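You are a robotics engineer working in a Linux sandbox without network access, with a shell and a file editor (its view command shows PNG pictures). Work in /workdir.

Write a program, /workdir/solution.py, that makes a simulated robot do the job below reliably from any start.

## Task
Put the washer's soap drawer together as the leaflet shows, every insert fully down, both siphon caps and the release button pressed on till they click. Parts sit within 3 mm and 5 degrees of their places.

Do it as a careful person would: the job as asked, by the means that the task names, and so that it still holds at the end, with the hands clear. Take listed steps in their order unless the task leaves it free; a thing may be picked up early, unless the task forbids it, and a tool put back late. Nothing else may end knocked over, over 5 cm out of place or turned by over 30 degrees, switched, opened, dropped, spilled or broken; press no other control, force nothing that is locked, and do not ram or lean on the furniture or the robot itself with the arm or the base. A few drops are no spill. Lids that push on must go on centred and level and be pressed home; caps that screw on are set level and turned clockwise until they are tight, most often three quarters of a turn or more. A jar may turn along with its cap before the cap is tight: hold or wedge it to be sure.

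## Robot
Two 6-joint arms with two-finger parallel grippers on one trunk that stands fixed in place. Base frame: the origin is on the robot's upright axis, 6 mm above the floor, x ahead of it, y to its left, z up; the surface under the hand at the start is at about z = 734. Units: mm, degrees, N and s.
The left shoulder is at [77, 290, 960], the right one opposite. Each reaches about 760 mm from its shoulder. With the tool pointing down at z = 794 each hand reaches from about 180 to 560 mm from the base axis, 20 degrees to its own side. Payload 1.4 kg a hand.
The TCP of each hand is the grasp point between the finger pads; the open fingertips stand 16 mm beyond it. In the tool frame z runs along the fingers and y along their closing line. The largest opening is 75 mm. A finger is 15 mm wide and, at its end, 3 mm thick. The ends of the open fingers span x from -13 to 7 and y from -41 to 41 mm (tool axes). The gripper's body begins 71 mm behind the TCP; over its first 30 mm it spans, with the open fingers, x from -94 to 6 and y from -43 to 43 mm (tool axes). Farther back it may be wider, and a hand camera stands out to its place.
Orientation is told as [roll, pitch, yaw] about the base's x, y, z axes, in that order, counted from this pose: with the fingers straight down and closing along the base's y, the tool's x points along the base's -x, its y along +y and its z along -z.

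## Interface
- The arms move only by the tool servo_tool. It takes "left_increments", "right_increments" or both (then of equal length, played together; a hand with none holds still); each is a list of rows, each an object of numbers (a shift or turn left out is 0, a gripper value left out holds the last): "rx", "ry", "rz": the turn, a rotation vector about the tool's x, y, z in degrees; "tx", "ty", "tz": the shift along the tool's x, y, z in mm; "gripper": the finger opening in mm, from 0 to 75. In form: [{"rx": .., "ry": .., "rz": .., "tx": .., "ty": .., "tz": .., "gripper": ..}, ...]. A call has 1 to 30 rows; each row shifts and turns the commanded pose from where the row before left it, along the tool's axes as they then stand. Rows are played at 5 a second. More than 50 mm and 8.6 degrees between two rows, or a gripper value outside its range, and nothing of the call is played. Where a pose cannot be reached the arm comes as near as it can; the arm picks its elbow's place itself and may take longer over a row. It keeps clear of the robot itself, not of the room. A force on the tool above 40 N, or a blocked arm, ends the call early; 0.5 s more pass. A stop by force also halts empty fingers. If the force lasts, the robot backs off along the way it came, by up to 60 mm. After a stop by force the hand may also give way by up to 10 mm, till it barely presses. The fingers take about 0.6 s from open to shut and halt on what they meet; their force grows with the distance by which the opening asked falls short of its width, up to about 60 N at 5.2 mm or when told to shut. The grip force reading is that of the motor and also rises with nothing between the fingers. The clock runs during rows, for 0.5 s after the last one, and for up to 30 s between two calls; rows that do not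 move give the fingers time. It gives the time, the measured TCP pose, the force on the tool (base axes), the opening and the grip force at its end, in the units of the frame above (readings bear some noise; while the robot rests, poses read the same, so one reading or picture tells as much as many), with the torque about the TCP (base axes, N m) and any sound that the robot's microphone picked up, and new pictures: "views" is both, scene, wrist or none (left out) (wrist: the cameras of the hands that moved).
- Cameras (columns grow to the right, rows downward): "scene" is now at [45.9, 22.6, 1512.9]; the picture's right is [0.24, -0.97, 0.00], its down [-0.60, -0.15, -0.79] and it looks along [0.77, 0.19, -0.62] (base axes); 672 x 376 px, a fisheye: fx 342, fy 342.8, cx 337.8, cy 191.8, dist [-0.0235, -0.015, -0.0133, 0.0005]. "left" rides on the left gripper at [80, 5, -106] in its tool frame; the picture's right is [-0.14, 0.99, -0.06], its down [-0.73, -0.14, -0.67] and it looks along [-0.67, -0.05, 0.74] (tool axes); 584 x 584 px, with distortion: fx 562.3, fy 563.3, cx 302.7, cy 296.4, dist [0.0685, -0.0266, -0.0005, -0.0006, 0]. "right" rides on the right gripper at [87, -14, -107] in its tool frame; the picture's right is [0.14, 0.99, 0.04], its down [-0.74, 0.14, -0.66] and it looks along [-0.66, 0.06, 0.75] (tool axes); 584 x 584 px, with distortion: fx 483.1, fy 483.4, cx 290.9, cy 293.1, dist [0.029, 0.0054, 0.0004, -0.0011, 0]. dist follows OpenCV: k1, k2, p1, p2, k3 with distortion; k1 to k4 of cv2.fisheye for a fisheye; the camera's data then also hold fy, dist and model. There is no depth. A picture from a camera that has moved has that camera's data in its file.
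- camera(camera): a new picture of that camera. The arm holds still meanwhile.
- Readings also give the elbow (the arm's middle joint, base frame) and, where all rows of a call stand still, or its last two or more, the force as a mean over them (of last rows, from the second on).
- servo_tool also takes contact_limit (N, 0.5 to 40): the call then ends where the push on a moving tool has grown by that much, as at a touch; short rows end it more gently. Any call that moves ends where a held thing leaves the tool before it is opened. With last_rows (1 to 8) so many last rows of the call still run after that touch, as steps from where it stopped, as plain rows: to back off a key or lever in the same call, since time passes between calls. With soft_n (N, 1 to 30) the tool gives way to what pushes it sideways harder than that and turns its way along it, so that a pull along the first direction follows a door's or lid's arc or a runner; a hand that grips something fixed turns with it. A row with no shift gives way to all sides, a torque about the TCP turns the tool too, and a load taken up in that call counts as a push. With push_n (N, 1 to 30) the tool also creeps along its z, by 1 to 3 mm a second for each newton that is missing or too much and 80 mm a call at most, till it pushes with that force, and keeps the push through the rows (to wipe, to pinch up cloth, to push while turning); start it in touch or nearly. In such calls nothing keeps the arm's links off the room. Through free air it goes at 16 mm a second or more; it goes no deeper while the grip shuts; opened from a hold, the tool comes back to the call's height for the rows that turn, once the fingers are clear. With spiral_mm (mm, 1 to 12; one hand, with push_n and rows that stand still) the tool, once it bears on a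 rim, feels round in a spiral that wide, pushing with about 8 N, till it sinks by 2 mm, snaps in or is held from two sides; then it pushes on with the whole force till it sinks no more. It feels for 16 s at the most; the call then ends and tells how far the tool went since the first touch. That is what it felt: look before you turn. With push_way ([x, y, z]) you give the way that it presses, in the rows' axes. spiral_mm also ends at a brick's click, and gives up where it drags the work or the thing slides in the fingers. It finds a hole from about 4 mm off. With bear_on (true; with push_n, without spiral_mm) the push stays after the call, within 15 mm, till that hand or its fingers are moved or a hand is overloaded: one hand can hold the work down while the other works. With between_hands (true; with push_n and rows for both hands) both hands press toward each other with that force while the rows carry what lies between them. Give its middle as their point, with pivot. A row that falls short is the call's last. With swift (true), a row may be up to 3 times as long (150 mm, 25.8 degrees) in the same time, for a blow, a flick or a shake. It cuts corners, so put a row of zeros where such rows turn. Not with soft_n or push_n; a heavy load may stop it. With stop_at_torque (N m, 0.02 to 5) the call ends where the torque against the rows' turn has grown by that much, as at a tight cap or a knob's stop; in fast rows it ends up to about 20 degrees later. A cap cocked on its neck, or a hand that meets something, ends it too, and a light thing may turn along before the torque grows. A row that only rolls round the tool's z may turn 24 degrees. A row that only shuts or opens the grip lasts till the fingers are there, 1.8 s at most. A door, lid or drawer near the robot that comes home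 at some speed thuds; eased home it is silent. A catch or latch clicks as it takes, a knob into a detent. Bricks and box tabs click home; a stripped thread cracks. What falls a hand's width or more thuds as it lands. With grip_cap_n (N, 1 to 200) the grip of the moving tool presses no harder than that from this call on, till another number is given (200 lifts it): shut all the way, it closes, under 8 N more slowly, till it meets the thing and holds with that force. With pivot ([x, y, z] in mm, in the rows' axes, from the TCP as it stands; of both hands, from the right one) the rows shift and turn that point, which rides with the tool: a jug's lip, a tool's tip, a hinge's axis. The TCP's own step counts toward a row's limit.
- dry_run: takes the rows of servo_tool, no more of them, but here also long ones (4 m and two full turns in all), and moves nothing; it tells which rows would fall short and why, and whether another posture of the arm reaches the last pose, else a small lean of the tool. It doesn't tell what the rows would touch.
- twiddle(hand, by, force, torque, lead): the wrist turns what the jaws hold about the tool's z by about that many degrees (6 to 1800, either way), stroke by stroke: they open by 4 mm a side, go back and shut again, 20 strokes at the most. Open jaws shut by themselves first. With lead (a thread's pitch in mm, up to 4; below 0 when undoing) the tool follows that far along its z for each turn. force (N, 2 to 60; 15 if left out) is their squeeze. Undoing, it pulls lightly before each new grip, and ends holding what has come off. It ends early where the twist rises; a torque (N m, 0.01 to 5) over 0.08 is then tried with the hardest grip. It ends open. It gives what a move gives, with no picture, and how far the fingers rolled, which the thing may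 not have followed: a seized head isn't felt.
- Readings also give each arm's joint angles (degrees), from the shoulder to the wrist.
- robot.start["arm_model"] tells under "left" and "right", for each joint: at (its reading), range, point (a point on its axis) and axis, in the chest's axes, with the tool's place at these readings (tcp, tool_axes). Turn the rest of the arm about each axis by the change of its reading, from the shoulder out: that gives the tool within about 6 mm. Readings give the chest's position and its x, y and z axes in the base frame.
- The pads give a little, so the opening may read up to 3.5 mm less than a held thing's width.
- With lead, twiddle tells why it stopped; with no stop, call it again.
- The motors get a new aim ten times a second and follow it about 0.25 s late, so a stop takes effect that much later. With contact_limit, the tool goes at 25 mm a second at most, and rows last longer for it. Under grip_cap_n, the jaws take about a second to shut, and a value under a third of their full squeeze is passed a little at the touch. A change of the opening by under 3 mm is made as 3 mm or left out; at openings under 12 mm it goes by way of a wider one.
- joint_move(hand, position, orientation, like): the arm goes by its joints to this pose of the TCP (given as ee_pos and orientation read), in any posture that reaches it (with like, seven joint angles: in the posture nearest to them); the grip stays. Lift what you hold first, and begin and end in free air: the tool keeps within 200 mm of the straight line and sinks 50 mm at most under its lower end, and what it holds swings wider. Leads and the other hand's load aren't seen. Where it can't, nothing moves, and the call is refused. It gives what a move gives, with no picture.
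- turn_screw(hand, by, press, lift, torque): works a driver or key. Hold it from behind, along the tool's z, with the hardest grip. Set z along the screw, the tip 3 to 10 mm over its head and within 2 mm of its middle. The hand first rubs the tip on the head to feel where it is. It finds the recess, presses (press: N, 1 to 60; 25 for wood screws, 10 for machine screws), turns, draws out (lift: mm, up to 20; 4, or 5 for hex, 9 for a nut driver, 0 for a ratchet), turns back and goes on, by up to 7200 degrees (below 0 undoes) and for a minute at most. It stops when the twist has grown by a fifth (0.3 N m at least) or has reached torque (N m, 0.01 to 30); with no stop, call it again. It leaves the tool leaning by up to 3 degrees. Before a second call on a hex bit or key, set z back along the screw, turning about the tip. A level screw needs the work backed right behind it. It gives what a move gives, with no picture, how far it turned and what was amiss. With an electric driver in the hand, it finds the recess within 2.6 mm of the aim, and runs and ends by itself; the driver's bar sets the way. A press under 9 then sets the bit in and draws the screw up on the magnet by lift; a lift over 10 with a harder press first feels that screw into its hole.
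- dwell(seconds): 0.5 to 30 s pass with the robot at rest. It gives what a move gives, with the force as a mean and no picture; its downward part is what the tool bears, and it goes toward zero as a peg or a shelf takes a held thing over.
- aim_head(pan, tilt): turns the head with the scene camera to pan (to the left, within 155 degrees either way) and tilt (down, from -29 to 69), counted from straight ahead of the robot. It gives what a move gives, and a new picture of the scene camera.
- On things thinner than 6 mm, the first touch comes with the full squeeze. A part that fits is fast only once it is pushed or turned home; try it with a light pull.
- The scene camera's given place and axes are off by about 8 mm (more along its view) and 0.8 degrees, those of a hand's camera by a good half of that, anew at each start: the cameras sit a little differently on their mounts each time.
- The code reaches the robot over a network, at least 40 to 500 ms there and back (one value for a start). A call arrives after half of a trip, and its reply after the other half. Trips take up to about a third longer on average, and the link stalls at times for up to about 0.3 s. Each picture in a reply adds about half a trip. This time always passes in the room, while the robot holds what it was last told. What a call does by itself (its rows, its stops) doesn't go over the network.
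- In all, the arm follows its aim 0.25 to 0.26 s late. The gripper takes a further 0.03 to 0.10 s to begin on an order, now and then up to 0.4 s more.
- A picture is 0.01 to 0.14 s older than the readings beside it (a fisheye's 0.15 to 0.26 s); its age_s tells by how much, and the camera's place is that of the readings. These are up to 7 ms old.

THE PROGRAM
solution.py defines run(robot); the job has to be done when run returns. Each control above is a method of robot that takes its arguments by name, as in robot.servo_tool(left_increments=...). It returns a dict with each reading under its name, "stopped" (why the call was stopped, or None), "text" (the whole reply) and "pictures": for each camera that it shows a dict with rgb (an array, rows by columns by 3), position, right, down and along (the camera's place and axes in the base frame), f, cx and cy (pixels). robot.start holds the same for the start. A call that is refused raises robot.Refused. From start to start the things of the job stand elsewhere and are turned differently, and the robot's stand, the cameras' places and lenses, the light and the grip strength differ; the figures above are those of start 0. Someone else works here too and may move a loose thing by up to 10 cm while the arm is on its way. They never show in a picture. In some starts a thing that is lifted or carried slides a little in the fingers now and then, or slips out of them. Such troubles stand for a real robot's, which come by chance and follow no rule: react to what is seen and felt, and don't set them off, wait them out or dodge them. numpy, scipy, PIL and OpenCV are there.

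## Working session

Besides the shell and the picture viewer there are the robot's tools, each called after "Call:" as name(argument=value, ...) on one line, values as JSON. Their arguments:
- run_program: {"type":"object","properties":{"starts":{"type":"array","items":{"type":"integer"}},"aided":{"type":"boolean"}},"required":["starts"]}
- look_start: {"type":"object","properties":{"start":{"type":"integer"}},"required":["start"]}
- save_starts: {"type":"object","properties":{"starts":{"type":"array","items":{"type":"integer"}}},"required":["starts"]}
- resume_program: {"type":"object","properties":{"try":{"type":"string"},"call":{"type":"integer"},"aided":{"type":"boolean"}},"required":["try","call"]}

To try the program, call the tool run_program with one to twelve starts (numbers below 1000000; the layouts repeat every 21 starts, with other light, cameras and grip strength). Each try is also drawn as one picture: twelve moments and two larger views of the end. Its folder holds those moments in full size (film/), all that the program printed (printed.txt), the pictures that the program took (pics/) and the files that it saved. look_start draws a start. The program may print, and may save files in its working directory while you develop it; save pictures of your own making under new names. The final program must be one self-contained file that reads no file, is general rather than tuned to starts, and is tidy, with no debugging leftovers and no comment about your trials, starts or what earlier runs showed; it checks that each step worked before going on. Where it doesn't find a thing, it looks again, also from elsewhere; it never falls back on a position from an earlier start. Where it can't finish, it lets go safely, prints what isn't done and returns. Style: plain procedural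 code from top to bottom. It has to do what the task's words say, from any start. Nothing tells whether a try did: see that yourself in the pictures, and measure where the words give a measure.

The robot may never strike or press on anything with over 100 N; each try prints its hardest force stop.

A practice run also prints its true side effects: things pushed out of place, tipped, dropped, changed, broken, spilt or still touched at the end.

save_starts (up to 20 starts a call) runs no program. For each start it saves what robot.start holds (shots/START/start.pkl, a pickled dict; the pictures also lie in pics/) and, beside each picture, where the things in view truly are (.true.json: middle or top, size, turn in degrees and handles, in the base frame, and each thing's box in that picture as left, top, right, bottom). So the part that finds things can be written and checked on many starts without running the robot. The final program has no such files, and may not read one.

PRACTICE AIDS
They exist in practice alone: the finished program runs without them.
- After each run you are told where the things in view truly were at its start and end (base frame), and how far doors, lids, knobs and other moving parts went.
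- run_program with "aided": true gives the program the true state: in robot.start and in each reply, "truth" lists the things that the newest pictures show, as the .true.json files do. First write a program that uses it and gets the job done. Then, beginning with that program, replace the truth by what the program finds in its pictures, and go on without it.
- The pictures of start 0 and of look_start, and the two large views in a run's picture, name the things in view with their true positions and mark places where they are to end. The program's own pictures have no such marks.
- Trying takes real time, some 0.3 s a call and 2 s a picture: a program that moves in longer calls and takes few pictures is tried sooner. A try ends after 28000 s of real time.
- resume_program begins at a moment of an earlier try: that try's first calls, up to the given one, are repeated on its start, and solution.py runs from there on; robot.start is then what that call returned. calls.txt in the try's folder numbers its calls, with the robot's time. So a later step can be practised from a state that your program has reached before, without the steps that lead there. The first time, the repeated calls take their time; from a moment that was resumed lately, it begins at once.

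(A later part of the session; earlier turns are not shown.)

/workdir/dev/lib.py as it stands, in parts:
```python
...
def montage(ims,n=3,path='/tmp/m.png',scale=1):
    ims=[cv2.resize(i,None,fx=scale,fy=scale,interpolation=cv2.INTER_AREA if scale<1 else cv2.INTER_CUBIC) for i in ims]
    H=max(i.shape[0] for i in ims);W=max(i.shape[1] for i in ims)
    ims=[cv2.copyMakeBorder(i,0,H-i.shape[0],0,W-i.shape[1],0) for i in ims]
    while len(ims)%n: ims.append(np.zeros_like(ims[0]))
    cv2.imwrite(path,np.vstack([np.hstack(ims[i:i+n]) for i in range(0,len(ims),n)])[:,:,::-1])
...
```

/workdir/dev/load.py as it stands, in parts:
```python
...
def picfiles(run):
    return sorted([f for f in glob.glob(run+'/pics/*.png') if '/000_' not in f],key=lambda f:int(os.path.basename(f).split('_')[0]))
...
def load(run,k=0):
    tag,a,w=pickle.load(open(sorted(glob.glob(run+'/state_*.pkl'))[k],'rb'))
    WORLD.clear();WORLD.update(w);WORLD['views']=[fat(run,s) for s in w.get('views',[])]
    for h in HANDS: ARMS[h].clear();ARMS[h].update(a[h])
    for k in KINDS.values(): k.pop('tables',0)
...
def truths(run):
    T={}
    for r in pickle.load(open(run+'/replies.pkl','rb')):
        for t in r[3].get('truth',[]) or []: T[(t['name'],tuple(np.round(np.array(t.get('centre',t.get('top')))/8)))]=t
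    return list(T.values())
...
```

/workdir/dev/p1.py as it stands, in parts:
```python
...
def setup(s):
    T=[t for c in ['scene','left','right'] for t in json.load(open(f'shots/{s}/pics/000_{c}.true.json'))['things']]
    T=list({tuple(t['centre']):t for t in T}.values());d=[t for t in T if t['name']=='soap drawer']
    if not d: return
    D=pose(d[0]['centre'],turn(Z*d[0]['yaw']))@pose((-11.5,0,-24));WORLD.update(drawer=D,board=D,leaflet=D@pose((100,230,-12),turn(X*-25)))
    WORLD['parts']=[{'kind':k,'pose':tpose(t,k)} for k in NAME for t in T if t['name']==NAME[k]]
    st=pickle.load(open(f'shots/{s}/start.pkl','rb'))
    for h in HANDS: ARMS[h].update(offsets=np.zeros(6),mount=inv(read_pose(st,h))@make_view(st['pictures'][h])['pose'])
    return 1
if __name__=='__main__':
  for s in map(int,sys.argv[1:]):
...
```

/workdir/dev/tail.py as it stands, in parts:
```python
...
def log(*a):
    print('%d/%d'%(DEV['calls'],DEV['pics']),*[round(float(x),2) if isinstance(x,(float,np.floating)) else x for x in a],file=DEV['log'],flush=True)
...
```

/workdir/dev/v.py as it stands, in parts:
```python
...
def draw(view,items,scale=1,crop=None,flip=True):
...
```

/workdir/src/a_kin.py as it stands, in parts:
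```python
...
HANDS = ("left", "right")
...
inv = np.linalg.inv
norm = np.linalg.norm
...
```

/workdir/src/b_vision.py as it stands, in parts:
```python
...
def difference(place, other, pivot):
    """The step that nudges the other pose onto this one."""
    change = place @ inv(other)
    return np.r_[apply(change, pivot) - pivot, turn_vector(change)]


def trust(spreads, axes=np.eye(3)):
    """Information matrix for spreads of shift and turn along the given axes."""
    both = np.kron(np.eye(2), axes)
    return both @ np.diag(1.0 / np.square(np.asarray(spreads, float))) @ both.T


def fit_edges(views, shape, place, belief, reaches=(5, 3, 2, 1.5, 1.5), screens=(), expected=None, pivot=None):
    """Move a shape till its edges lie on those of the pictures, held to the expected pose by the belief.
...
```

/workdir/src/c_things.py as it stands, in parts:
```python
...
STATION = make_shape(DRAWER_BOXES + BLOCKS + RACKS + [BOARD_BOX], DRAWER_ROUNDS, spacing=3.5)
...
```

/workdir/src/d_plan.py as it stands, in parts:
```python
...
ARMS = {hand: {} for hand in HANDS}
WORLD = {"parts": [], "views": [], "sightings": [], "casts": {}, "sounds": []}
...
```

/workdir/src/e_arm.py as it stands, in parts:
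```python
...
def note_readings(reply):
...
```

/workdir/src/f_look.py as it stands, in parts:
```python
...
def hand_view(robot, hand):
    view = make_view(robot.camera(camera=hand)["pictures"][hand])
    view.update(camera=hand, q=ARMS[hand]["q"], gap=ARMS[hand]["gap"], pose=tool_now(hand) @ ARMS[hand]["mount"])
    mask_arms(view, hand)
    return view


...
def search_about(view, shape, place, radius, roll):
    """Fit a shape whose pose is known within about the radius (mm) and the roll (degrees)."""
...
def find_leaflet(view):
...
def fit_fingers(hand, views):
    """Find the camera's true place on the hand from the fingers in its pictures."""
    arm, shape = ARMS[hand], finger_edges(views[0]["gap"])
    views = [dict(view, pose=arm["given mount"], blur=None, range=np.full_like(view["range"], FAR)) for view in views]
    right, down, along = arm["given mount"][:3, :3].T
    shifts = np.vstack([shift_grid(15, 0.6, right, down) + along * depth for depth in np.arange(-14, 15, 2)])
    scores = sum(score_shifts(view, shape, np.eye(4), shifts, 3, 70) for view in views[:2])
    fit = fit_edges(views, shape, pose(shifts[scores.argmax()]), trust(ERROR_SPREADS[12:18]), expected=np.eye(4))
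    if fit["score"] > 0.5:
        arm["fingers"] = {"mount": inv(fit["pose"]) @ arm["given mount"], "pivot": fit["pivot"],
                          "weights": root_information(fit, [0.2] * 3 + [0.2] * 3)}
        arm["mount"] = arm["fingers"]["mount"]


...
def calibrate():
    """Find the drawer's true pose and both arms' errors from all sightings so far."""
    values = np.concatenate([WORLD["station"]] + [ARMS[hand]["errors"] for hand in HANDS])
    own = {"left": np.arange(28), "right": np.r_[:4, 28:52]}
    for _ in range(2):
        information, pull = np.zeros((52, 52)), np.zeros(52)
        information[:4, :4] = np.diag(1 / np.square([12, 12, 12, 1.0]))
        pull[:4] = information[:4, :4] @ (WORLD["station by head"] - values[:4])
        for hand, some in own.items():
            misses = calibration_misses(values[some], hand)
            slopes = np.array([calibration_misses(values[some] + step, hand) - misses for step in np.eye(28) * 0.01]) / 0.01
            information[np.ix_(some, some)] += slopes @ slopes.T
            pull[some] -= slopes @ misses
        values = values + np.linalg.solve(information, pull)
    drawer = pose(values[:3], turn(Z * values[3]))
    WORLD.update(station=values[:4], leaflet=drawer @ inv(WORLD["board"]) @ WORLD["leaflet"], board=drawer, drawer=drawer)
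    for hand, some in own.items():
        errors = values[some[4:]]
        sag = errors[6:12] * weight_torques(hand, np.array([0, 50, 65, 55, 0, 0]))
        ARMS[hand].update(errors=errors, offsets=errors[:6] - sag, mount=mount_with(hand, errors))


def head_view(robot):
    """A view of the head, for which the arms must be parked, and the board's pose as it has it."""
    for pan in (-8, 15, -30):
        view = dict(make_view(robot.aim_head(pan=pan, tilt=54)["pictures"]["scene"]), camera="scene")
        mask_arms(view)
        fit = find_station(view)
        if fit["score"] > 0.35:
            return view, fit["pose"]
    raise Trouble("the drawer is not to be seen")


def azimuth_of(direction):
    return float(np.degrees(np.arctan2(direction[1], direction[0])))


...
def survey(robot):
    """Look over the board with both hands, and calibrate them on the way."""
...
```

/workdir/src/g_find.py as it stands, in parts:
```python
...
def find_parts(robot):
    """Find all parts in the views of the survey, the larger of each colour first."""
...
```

View /tmp/m.png

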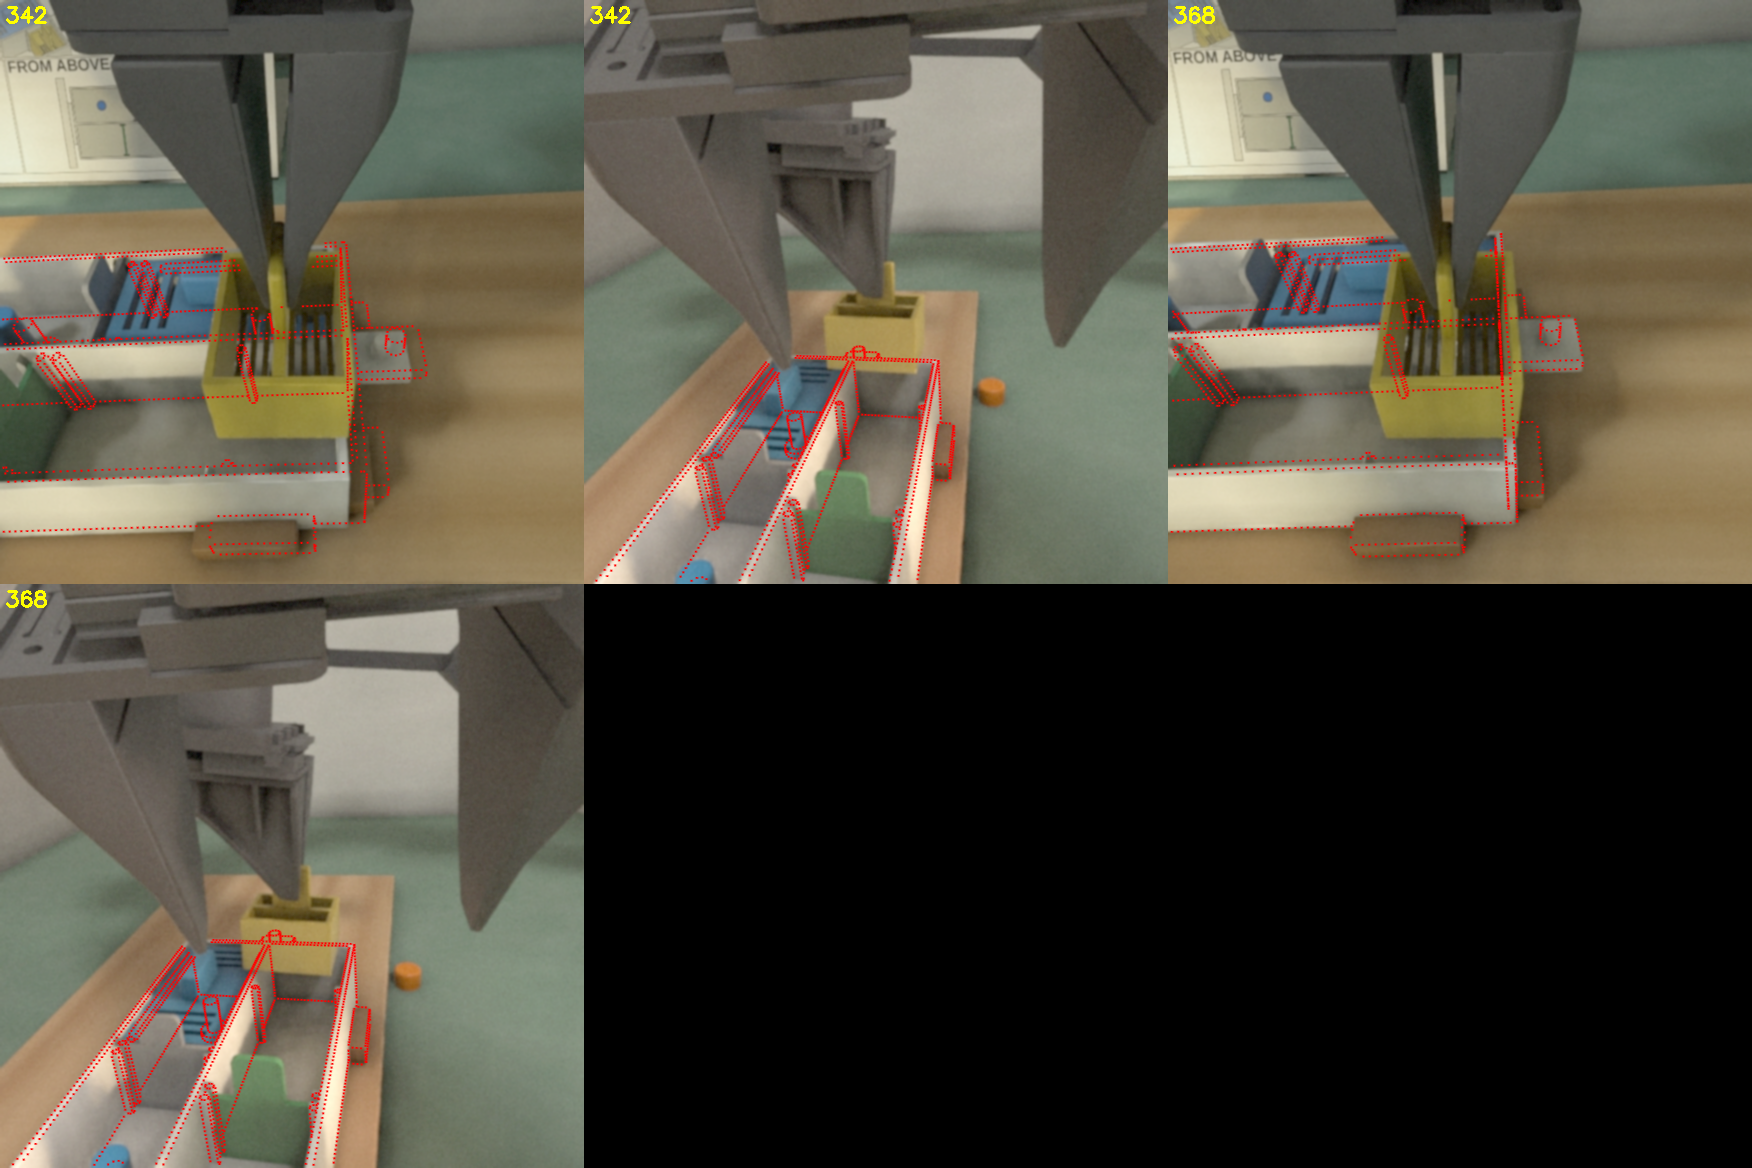

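```bash
cd /workdir && grep -E "tour|overview" runs/022_start13/log.txt | cut -c1-150; grep -E "registered" runs/022_start13/log.txt | cut -c1-100 | head -50; for d in runs/019_* runs/022_*; do python - $d <<'E'
import sys,re,numpy as np
o={'left':[], 'right':[]}
for l in open(sys.argv[1]+'/log.txt'):
    m=re.search(r'  drawer (\w+) ([\d.]+) \d+ \[(.*)\]',l)
    if m: v=np.array(m[3].split(),float);o[m[1]].append((np.linalg.norm(v[:3]),np.linalg.norm(v[3:]),float(m[2])))
print(sys.argv[1],*['%s %.1f %.1f min score %.2f'%(h,*np.max(v,0)[:2],np.min(v,0)[2]) for h,v in o.items() if v])
E
done
```

```text
5/2 tour left (-30, 0) 0.6 1614 [-8.4 -1.2 -2.1  1.7  0.1  1.4]
7/3 tour left (-60, 20) 0.63 1644 [-1.9 -0.4 -0.3  0.1  0.2  0.1]
9/4 tour left (-210, 30) 0.62 1979 [-4.   0.8 -1.5  0.2  0.1  0. ]
11/5 tour left (-250, 50) 0.6 635 [-1.  -0.4  0.4 -0.2  0.1 -0.4]
13/6 tour left (-260, 30) 0.52 471 [ 0.2 -1.  -1.3  0.3 -0.  -0.1]
16/7 tour right (10, 0) 0.49 1727 [-3.3 24.   7.5 -0.1 -2.7  3.1]
18/8 tour right (0, 30) 0.49 1821 [-3.5 11.5  6.4  0.1 -5.   4.6]
20/9 tour right (0, 100) 0.47 1364 [-5.3  7.6  8.  -0.6 -3.5  3.7]
22/10 tour right (50, 10) 0.37 1261 [-3.8 18.3  2.2 -0.3 -0.4  3.3]
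24/11 tour right (260, 100) 0.46 421 [17.7  8.7 -3.3 -2.6  0.6  2.4]
26/12 tour right (270, -60) 0.55 575 [-5.2 13.8  5.1  0.6  0.6  4.9]
28/13 tour right (220, 0) 0.59 1693 [ 0.3 -9.6 -8.8 -1.4 -3.6 -0.1]
62/21 overview [-1.1  0.9  0.1  0.1]
29/13   registered 0.6 1613 [ 0.7  0.6 -0.1 -0.1 -0.1  0.1]
29/13   registered 0.63 1644 [ 0.4 -0.4  0.2 -0.   0.1  0.1]
29/13   registered 0.62 1979 [-0.6  0.2  0.5  0.1 -0.   0.1]
29/13   registered 0.59 636 [-0.6 -0.1  0.4 -0.1  0.  -0.2]
29/13   registered 0.52 471 [ 0.1 -0.7 -0.8  0.2 -0.1 -0.1]
29/13   registered 0.45 1761 [-0.7  3.2  1.5  0.4 -2.1 -1.3]
29/13   registered 0.27 1823 [-0.6  1.2 -1.4  0.3 -0.3  0.3]
29/13   registered 0.28 1423 [-1.6 -0.9  3.1  0.1 -0.6 -0.7]
29/13   registered 0.34 1278 [-1.7  1.8  2.8  0.3 -1.  -0.1]
29/13   registered 0.38 371 [ 1.8  1.1 -4.1  0.1 -0.6 -1.1]
29/13   registered 0.69 572 [ 1.4 -0.1  0.5  0.3 -1.7 -0.2]
29/13   registered 0.59 1691 [-1.4  0.7 -1.6 -0.  -0.7 -0.1]
31/14   registered 0.63 151 [-1.4 -0.2  3.1  0.1  0.1  0.3]
33/15   registered 0.69 149 [ 1.2 -0.  -1.2  0.1 -0.1 -0.1]
35/16   registered 0.74 135 [-0.2  2.2 -0.6 -0.2  0.1  0.2]
37/17   registered 0.53 95 [ 1.7 -0.9  0.7  0.2  0.  -0.2]
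48/18   registered 0.37 152 [ 0.1  0.6  0.5  0.  -0.  -0.2]
56/19   registered 0.64 539 [ 2.2 -1.8 -0.3 -0.3 -0.1  0.2]
59/20   registered 0.27 174 [-1.   0.2  0.1  0.2  0.  -0.1]
64/22   registered 0.6 650 [-1.9  2.3  0.4  0.3 -0.1 -0.2]
66/23   registered 0.64 464 [ 1.8 -1.7 -0.1 -0.3  0.1  0.2]
68/24   registered 0.64 468 [ 0.3 -0.3 -0.9 -0.   0.1  0. ]
70/25   registered 0.39 92 [ 0.2  0.4 -0.1  0.2 -0.  -0.1]
110/32   registered 0.51 409 [-0.   0.3  2.9  0.6 -1.1  0.1]
112/33   registered 0.52 145 [ 1.9 -0.3 -1.7 -0.1 -1.   0.4]
127/34   registered 0.11 100 [ 0.2  0.   0.  -0.  -0.   0.1]
135/35   registered 0.43 596 [-3.   2.6  1.9  0.9 -0.4 -0.4]
138/36   registered 0.59 265 [-0.2 -3.7 -0.5 -0.1  0.1  0.1]
148/37   registered 0.27 127 [ 1.3 -2.5 -0.1 -0.1  0.   0.3]
157/38   registered 0.61 573 [ 1.7 -2.3  1.3 -0.1 -0.1  0.4]
160/39   registered 0.23 156 [-1.5  0.2  0.1 -0.  -0.   0.2]
202/46   registered 0.55 258 [ 1.6 -0.3 -0.3  0.2  0.   0.3]
204/47   registered 0.62 164 [ 2.9 -0.9 -0.8  0.  -0.  -0.2]
252/56   registered 0.41 113 [-1.9 -2.9 -1.2  0.  -0.2 -0.7]
254/57   registered 0.36 85 [-0.1  1.2 -0.7  0.   0.1  0.1]
290/66   registered 0.74 414 [ 0.4 -0.5 -0.3  0.   0.2 -0.1]
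292/67   registered 0.75 149 [ 1.4  0.9 -0.   0.1 -0.1 -0. ]
328/74   registered 0.66 184 [ 0.6 -2.5 -0.9 -0.5 -0.2 -0.7]
330/75   registered 0.54 99 [ 0.7 -0.9  0.7 -0.  -0.4 -0.3]
415/98   registered 0.33 656 [-1.6  2.3 -2.5  0.1 -0.7 -0.6]
426/99   registered 0.42 542 [-5.5  1.7  2.   0.5 -0.8  0.1]
428/100   registered 0.36 598 [-2.5  2.4 -1.7  0.4 -0.8 -0.6]
502/119   registered 0.49 494 [-1.8 -1.   0.2 -0.  -0.  -0.1]
504/120   registered 0.51 221 [-0.3 -3.2  0.1 -0.4 -0.3  0.3]
542/127   registered 0.65 312 [ 2.   0.7  0.2 -0.  -0.1  0.2]
544/128   registered 0.68 385 [ 0.7 -0.4 -0.9  0.1  0.2 -0. ]
runs/019_start4 left 2.0 0.3 min score 0.62 right 2.7 0.4 min score 0.71
runs/019_start5 left 2.4 0.6 min score 0.60 right 4.7 0.5 min score 0.37
runs/019_start6 left 2.9 0.5 min score 0.58 right 3.1 0.5 min score 0.57
runs/019_start7 left 3.2 0.4 min score 0.63 right 3.6 0.5 min score 0.52
runs/019_start8 left 0.9 0.1 min score 0.59 right 2.6 0.4 min score 0.59
runs/019_start9 left 3.9 0.8 min score 0.62 right 5.1 0.5 min score 0.49
runs/022_start0
runs/022_start1 left 3.2 0.6 min score 0.62 right 3.0 0.5 min score 0.58
runs/022_start10 left 4.2 0.8 min score 0.58 right 3.3 0.5 min score 0.60
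runs/022_start11 left 3.4 0.4 min score 0.57 right 5.0 0.4 min score 0.59
runs/022_start12 left 4.2 0.4 min score 0.55 right 3.0 0.4 min score 0.50
runs/022_start13 left 3.7 0.5 min score 0.51 right 11.1 1.5 min score 0.25
runs/022_start2 left 3.3 0.5 min score 0.54 right 4.3 0.5 min score 0.58
runs/022_start3 left 3.4 0.5 min score 0.60 right 3.2 0.5 min score 0.55
```

```bash
cd /workdir && cat dev/f1.py; cat > /tmp/q3.py <<'E'
exec(open('/workdir/dev/load.py').read())
run='runs/022_start13';load(run,0);ims=[]
for v in WORLD['views']:
    if v['camera']!='right': continue
    fit=search_about(v,STATION,WORLD['board'],24,3)
    f2=fit_edges([v],STATION,fit['pose'],trust([30]*3+[5]*3),(8,7,6,5,4,3,3,2,2,1.5),pivot=fit['pivot'])
    log(v['pic'],fit['score'],f2['score'],difference(fit['pose'],WORLD['board'],fit['pivot']),difference(f2['pose'],WORLD['board'],fit['pivot']))
    ims.append(draw(v,[(STATION,f2['pose'])]))
montage(ims[:6],3)
print(ARMS['right']['errors'],ARMS['left']['errors'])
E
python /tmp/q3.py
```

```text
exec(open('/workdir/dev/load.py').read())
VERB=int(os.environ.get('V',0));ims=[]
for run in sys.argv[1:]:
    if not glob.glob(run+'/state*'): continue
    load(run);WORLD['casts']={};WORLD['parts']=[];V=WORLD['views'];learn_casts(V);TP=true_parts(run) if truths(run) else [];print(run)
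    for v in V: v.pop('blur',0)
    for k in ('grille','strainer','gate','panel','divider','cap','cap','button'):
        t=time.time();p={'kind':k,'pose':None};WORLD['parts'].append(p);f=locate(p,V)
        if f is None: print('  ',k,'NONE');continue
        p['pose']=P=f['pose'];S=KINDS[k]['shape'];c=apply(P,S['middle']);o='   %-8s m%.2f s%.2f u%.1f tilt%3.0f %.1fs'%(k,f['merit'],f['score'],f['sureness'],angle_between(P[:3,2],Z),time.time()-t)
        T=[x for x in TP if x[0]==k]
        if T:
            _,tc,tt=min(T,key=lambda x:norm(x[1]-c));o+=' d%s tilt %d yaw %.0f'%(c-tc,tt['tilt'],(np.degrees(np.arctan2(*P[1::-1,2 if 80<tt['tilt']<100 else 0]))-tt['yaw']+180)%360-180)
        print(o)
        v=max(V,key=lambda v:in_sight(v,apply(P,S['points'])).mean()**2*v['focal'][0]/norm(v['pose'][:3,3]-c));ims.append(draw(v,[(S,P)],2 if k in('cap','button') else 1,220))
montage(ims,8)Traceback (most recent call last):
  File "/tmp/q3.py", line 9, in <module>
    montage(ims[:6],3)
    ~~~~~~~^^^^^^^^^^^
  File "/workdir/dev/lib.py", line 21, in montage
    H=max(i.shape[0] for i in ims);W=max(i.shape[1] for i in ims)
ValueError: max() iterable argument is empty
```

View /tmp/m.png

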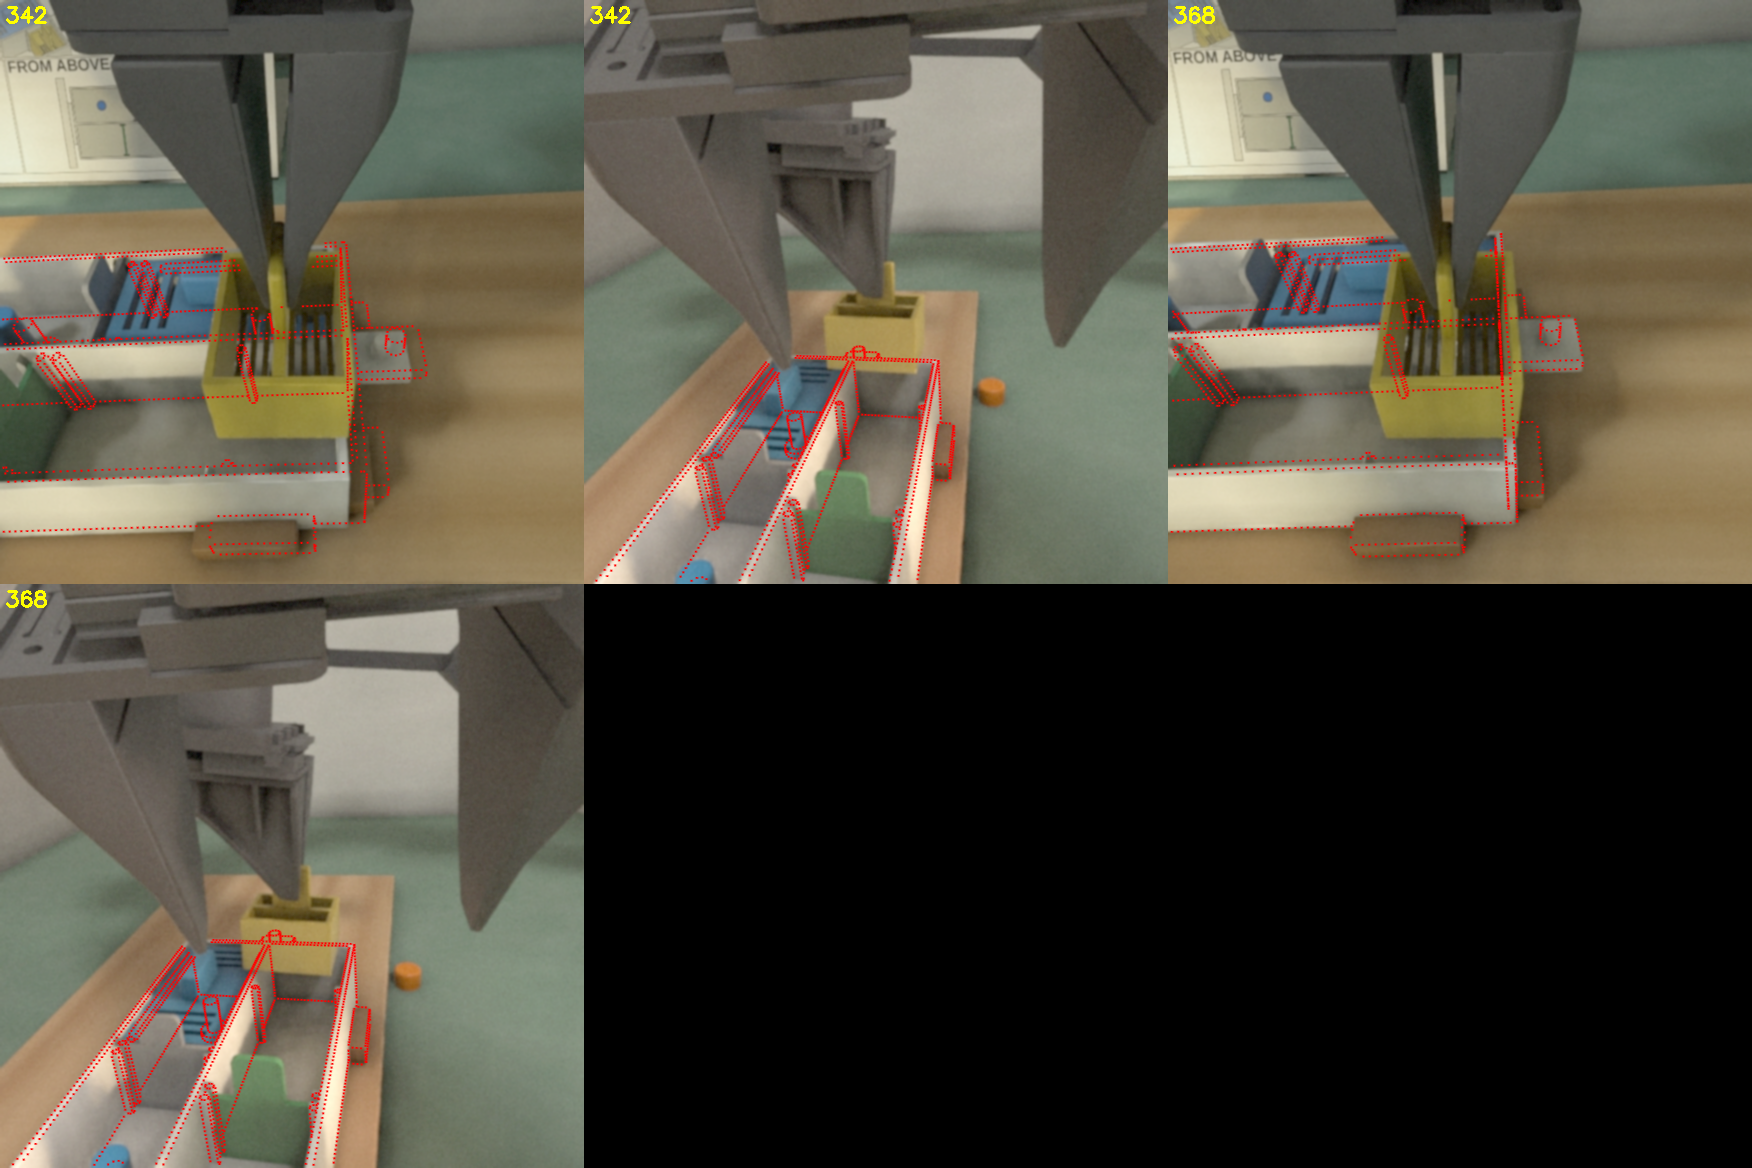

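```bash
cd /workdir && cat runs/022_start13/pics/$(ls runs/022_start13/pics | grep json | sed -n 9p) | head -c 700; cat > dev/sv.py <<'E'
"""offline replay of the survey (and the finder with F=1)"""
exec(open('/workdir/dev/load.py').read())
def picture(f):
    p=json.load(open(f[:-3]+'json'));p['rgb']=cv2.imread(f)[:,:,::-1].copy();return p
class Fake:
    def camera(s,camera): return {'pictures':{camera:s.pic}}
    def aim_head(s,**k): return {'pictures':{'scene':picture(FILES[0])}}
def look_at(robot,hand,*a):
    r,f=QUEUE[hand].pop(0);note_readings(r);robot.pic=picture(f);return hand_view(robot,hand)
def travel(*a): pass
def search_for(robot,part): print('   SEARCH',part['kind'])
def replay(run):
    global FILES,QUEUE
    load(run,0);FILES=picfiles(run);R=pickle.load(open(run+'/replies.pkl','rb'));QUEUE={h:[] for h in HANDS};n=0
    for i,r in enumerate(R):
        if r[0] in('camera','aim_head'):
            if r[0]=='camera' and n<13: QUEUE[FILES[n].split('_')[-1][:-4]].append((R[i-1][3],FILES[n]))
            n+=1
    for h in HANDS: ARMS[h].update(errors=np.zeros(24),offsets=np.zeros(6),mend=(np.zeros(3),np.zeros(6)),held=None,mount=ARMS[h]['fingers']['mount'] if 'fingers' in ARMS[h] else ARMS[h]['given mount'])
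    note_readings(R[1][3]);robot=Fake();WORLD.update(parts=[],sightings=[],casts={})
    view,board=head_view(robot);station=np.r_[board[:3,3],azimuth_of(board[:3,0])]
    WORLD.update({"station by head": station}, station=station, board=board, drawer=board)
    WORLD.update(leaflet=find_leaflet(view)["pose"], views=[dict(view, board=inv(view["pose"]) @ board)])
    calibrate();survey(robot);return robot
if __name__=='__main__':
    LOG=[];_log=log
    def log(*a):
        LOG.append(a)
        if os.environ.get('V'): _log(*a)
    for run in sys.argv[1:]:
        if not os.path.exists(run+'/replies.pkl'): continue
        LOG.clear();t=time.time()
        try: robot=replay(run)
        except Trouble as e: print(e);continue
        print(run[5:],' '.join('%.2f'%a[3] for a in LOG if a[0]=='tour'),'%.0fs'%(time.time()-t),ARMS['left']['offsets'],ARMS['right']['offsets'],flush=True)
        if os.environ.get('F'):
            LOG.clear();find_parts(robot);print('     ',' '.join('%s %.2f'%(a[1][:3],a[4]) for a in LOG if 'spot' in a[0]))
        elif os.environ.get('V'): montage([draw(v,[(STATION,WORLD['board'])]) for v in WORLD['views'][6:12]],3)
E
V=1 python dev/sv.py runs/022_start13
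```

```text
{"position": [358.9, 49.3, 1040.4], "right": [-0.6736, 0.7333, 0.0928], "down": [0.4906, 0.3496, 0.7981], "along": [0.5528, 0.5831, -0.5952], "f": 530.0, "cx": 288.9, "cy": 289.5, "fy": 530.7, "dist": [0.0262, -0.0015, 0.0004, -0.0003, 0], "model": "radial", "age_s": 0.021}tour left (-30, 0) 0.6 1614 [-8.5 -0.8 -2.2  1.8  0.1  1.5]
tour left (-60, 20) 0.63 1642 [-1.6 -0.3 -0.3  0.1  0.2  0.1]
tour left (-210, 30) 0.62 1979 [-3.6  0.9 -1.6  0.2  0.1  0. ]
tour left (-250, 50) 0.6 636 [-1.1 -0.5  0.4 -0.2  0.2 -0.4]
tour left (-260, 30) 0.52 471 [ 0.1 -1.2 -1.3  0.3 -0.  -0.1]
tour right (10, 0) 0.49 1733 [-3.1 24.   7.7 -0.2 -2.8  3. ]
tour right (0, 30) 0.5 1819 [-3.4 11.2  6.   0.4 -5.   4.5]
tour right (0, 100) 0.46 1390 [-3.  10.9  5.4 -0.7 -3.6  3.5]
tour right (50, 10) 0.38 1248 [-3.9 18.5  2.3 -0.3  0.2  3.2]
tour right (260, 100) 0.47 419 [17.6  8.8 -2.9 -2.6  0.5  2.4]
tour right (270, -60) 0.55 575 [-4.8 13.8  5.1  0.6  0.6  4.9]
tour right (220, 0) 0.59 1693 [ 0.  -9.2 -8.4 -1.3 -3.5 -0.1]
022_start13 0.60 0.63 0.62 0.60 0.52 0.49 0.50 0.46 0.38 0.47 0.55 0.59 83s [-0.1 -0.1 -1.8  0.5 -2.  -1.5] [ 0.4 -0.8  0.3  2.6 -1.  -6.5]
```

```bash
cd /workdir && cat > /tmp/q4.py <<'E'
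__name__='x'
exec(open('/workdir/dev/sv.py').read())
VERB=0
def survey(robot):
    for h in HANDS:
        for i in range(len(QUEUE[h])): WORLD['views'].append(look_at(robot,h))
replay('runs/022_start13');VERB=1;ims=[]
for v in WORLD['views'][6:12]:
    t=time.time();fit=search_about(v,STATION,WORLD['board'],60,9);t=time.time()-t
    f2=fit
    for i in range(3):
        f2=fit_edges([v],STATION,f2['pose'],trust([30]*3+[5]*3),(8,7,6,5,4,3,2,1.5),pivot=fit['pivot']);print(round(f2['score'],2),end=' ')
    log(t,fit['score'],f2['score'],difference(fit['pose'],WORLD['board'],fit['pivot']),difference(f2['pose'],WORLD['board'],fit['pivot']))
    ims.append(draw(v,[(STATION,f2['pose'])]))
montage(ims[:6],3)
E
python /tmp/q4.py
```

```text
0.63 0.63 0.63 8.09 0.48 0.63 [-8.2 12.  12.1 -0.3 -2.8  3.5] [-9.1 12.2 13.1  1.9 -2.5  5.4]
0.64 0.64 0.64 10.05 0.48 0.64 [-8.9 -0.6 10.  -0.2 -4.8  5.2] [-9.  -0.1 10.5  1.5 -4.5  5.2]
0.63 0.63 0.63 11.4 0.46 0.63 [-8.8 -1.7 10.3 -1.  -3.6  3.9] [-8.7 -1.4  9.4  0.8 -3.9  5.5]
0.58 0.58 0.58 14.69 0.36 0.58 [-10.2   6.3   8.6  -1.4  -0.7   2.6] [-8.8  5.4  6.6  2.  -2.   5.6]
0.47 0.47 0.47 10.06 0.46 0.47 [16.  -2.7  1.1 -2.7  0.7  2.9] [14.1 -2.4  2.3 -2.6  0.5  3. ]
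0.7 0.7 0.7 8.04 0.57 0.7 [-6.6  2.   9.7  0.6 -1.2  5.4] [-6.1  2.2 10.1  1.  -2.8  5.3]
```

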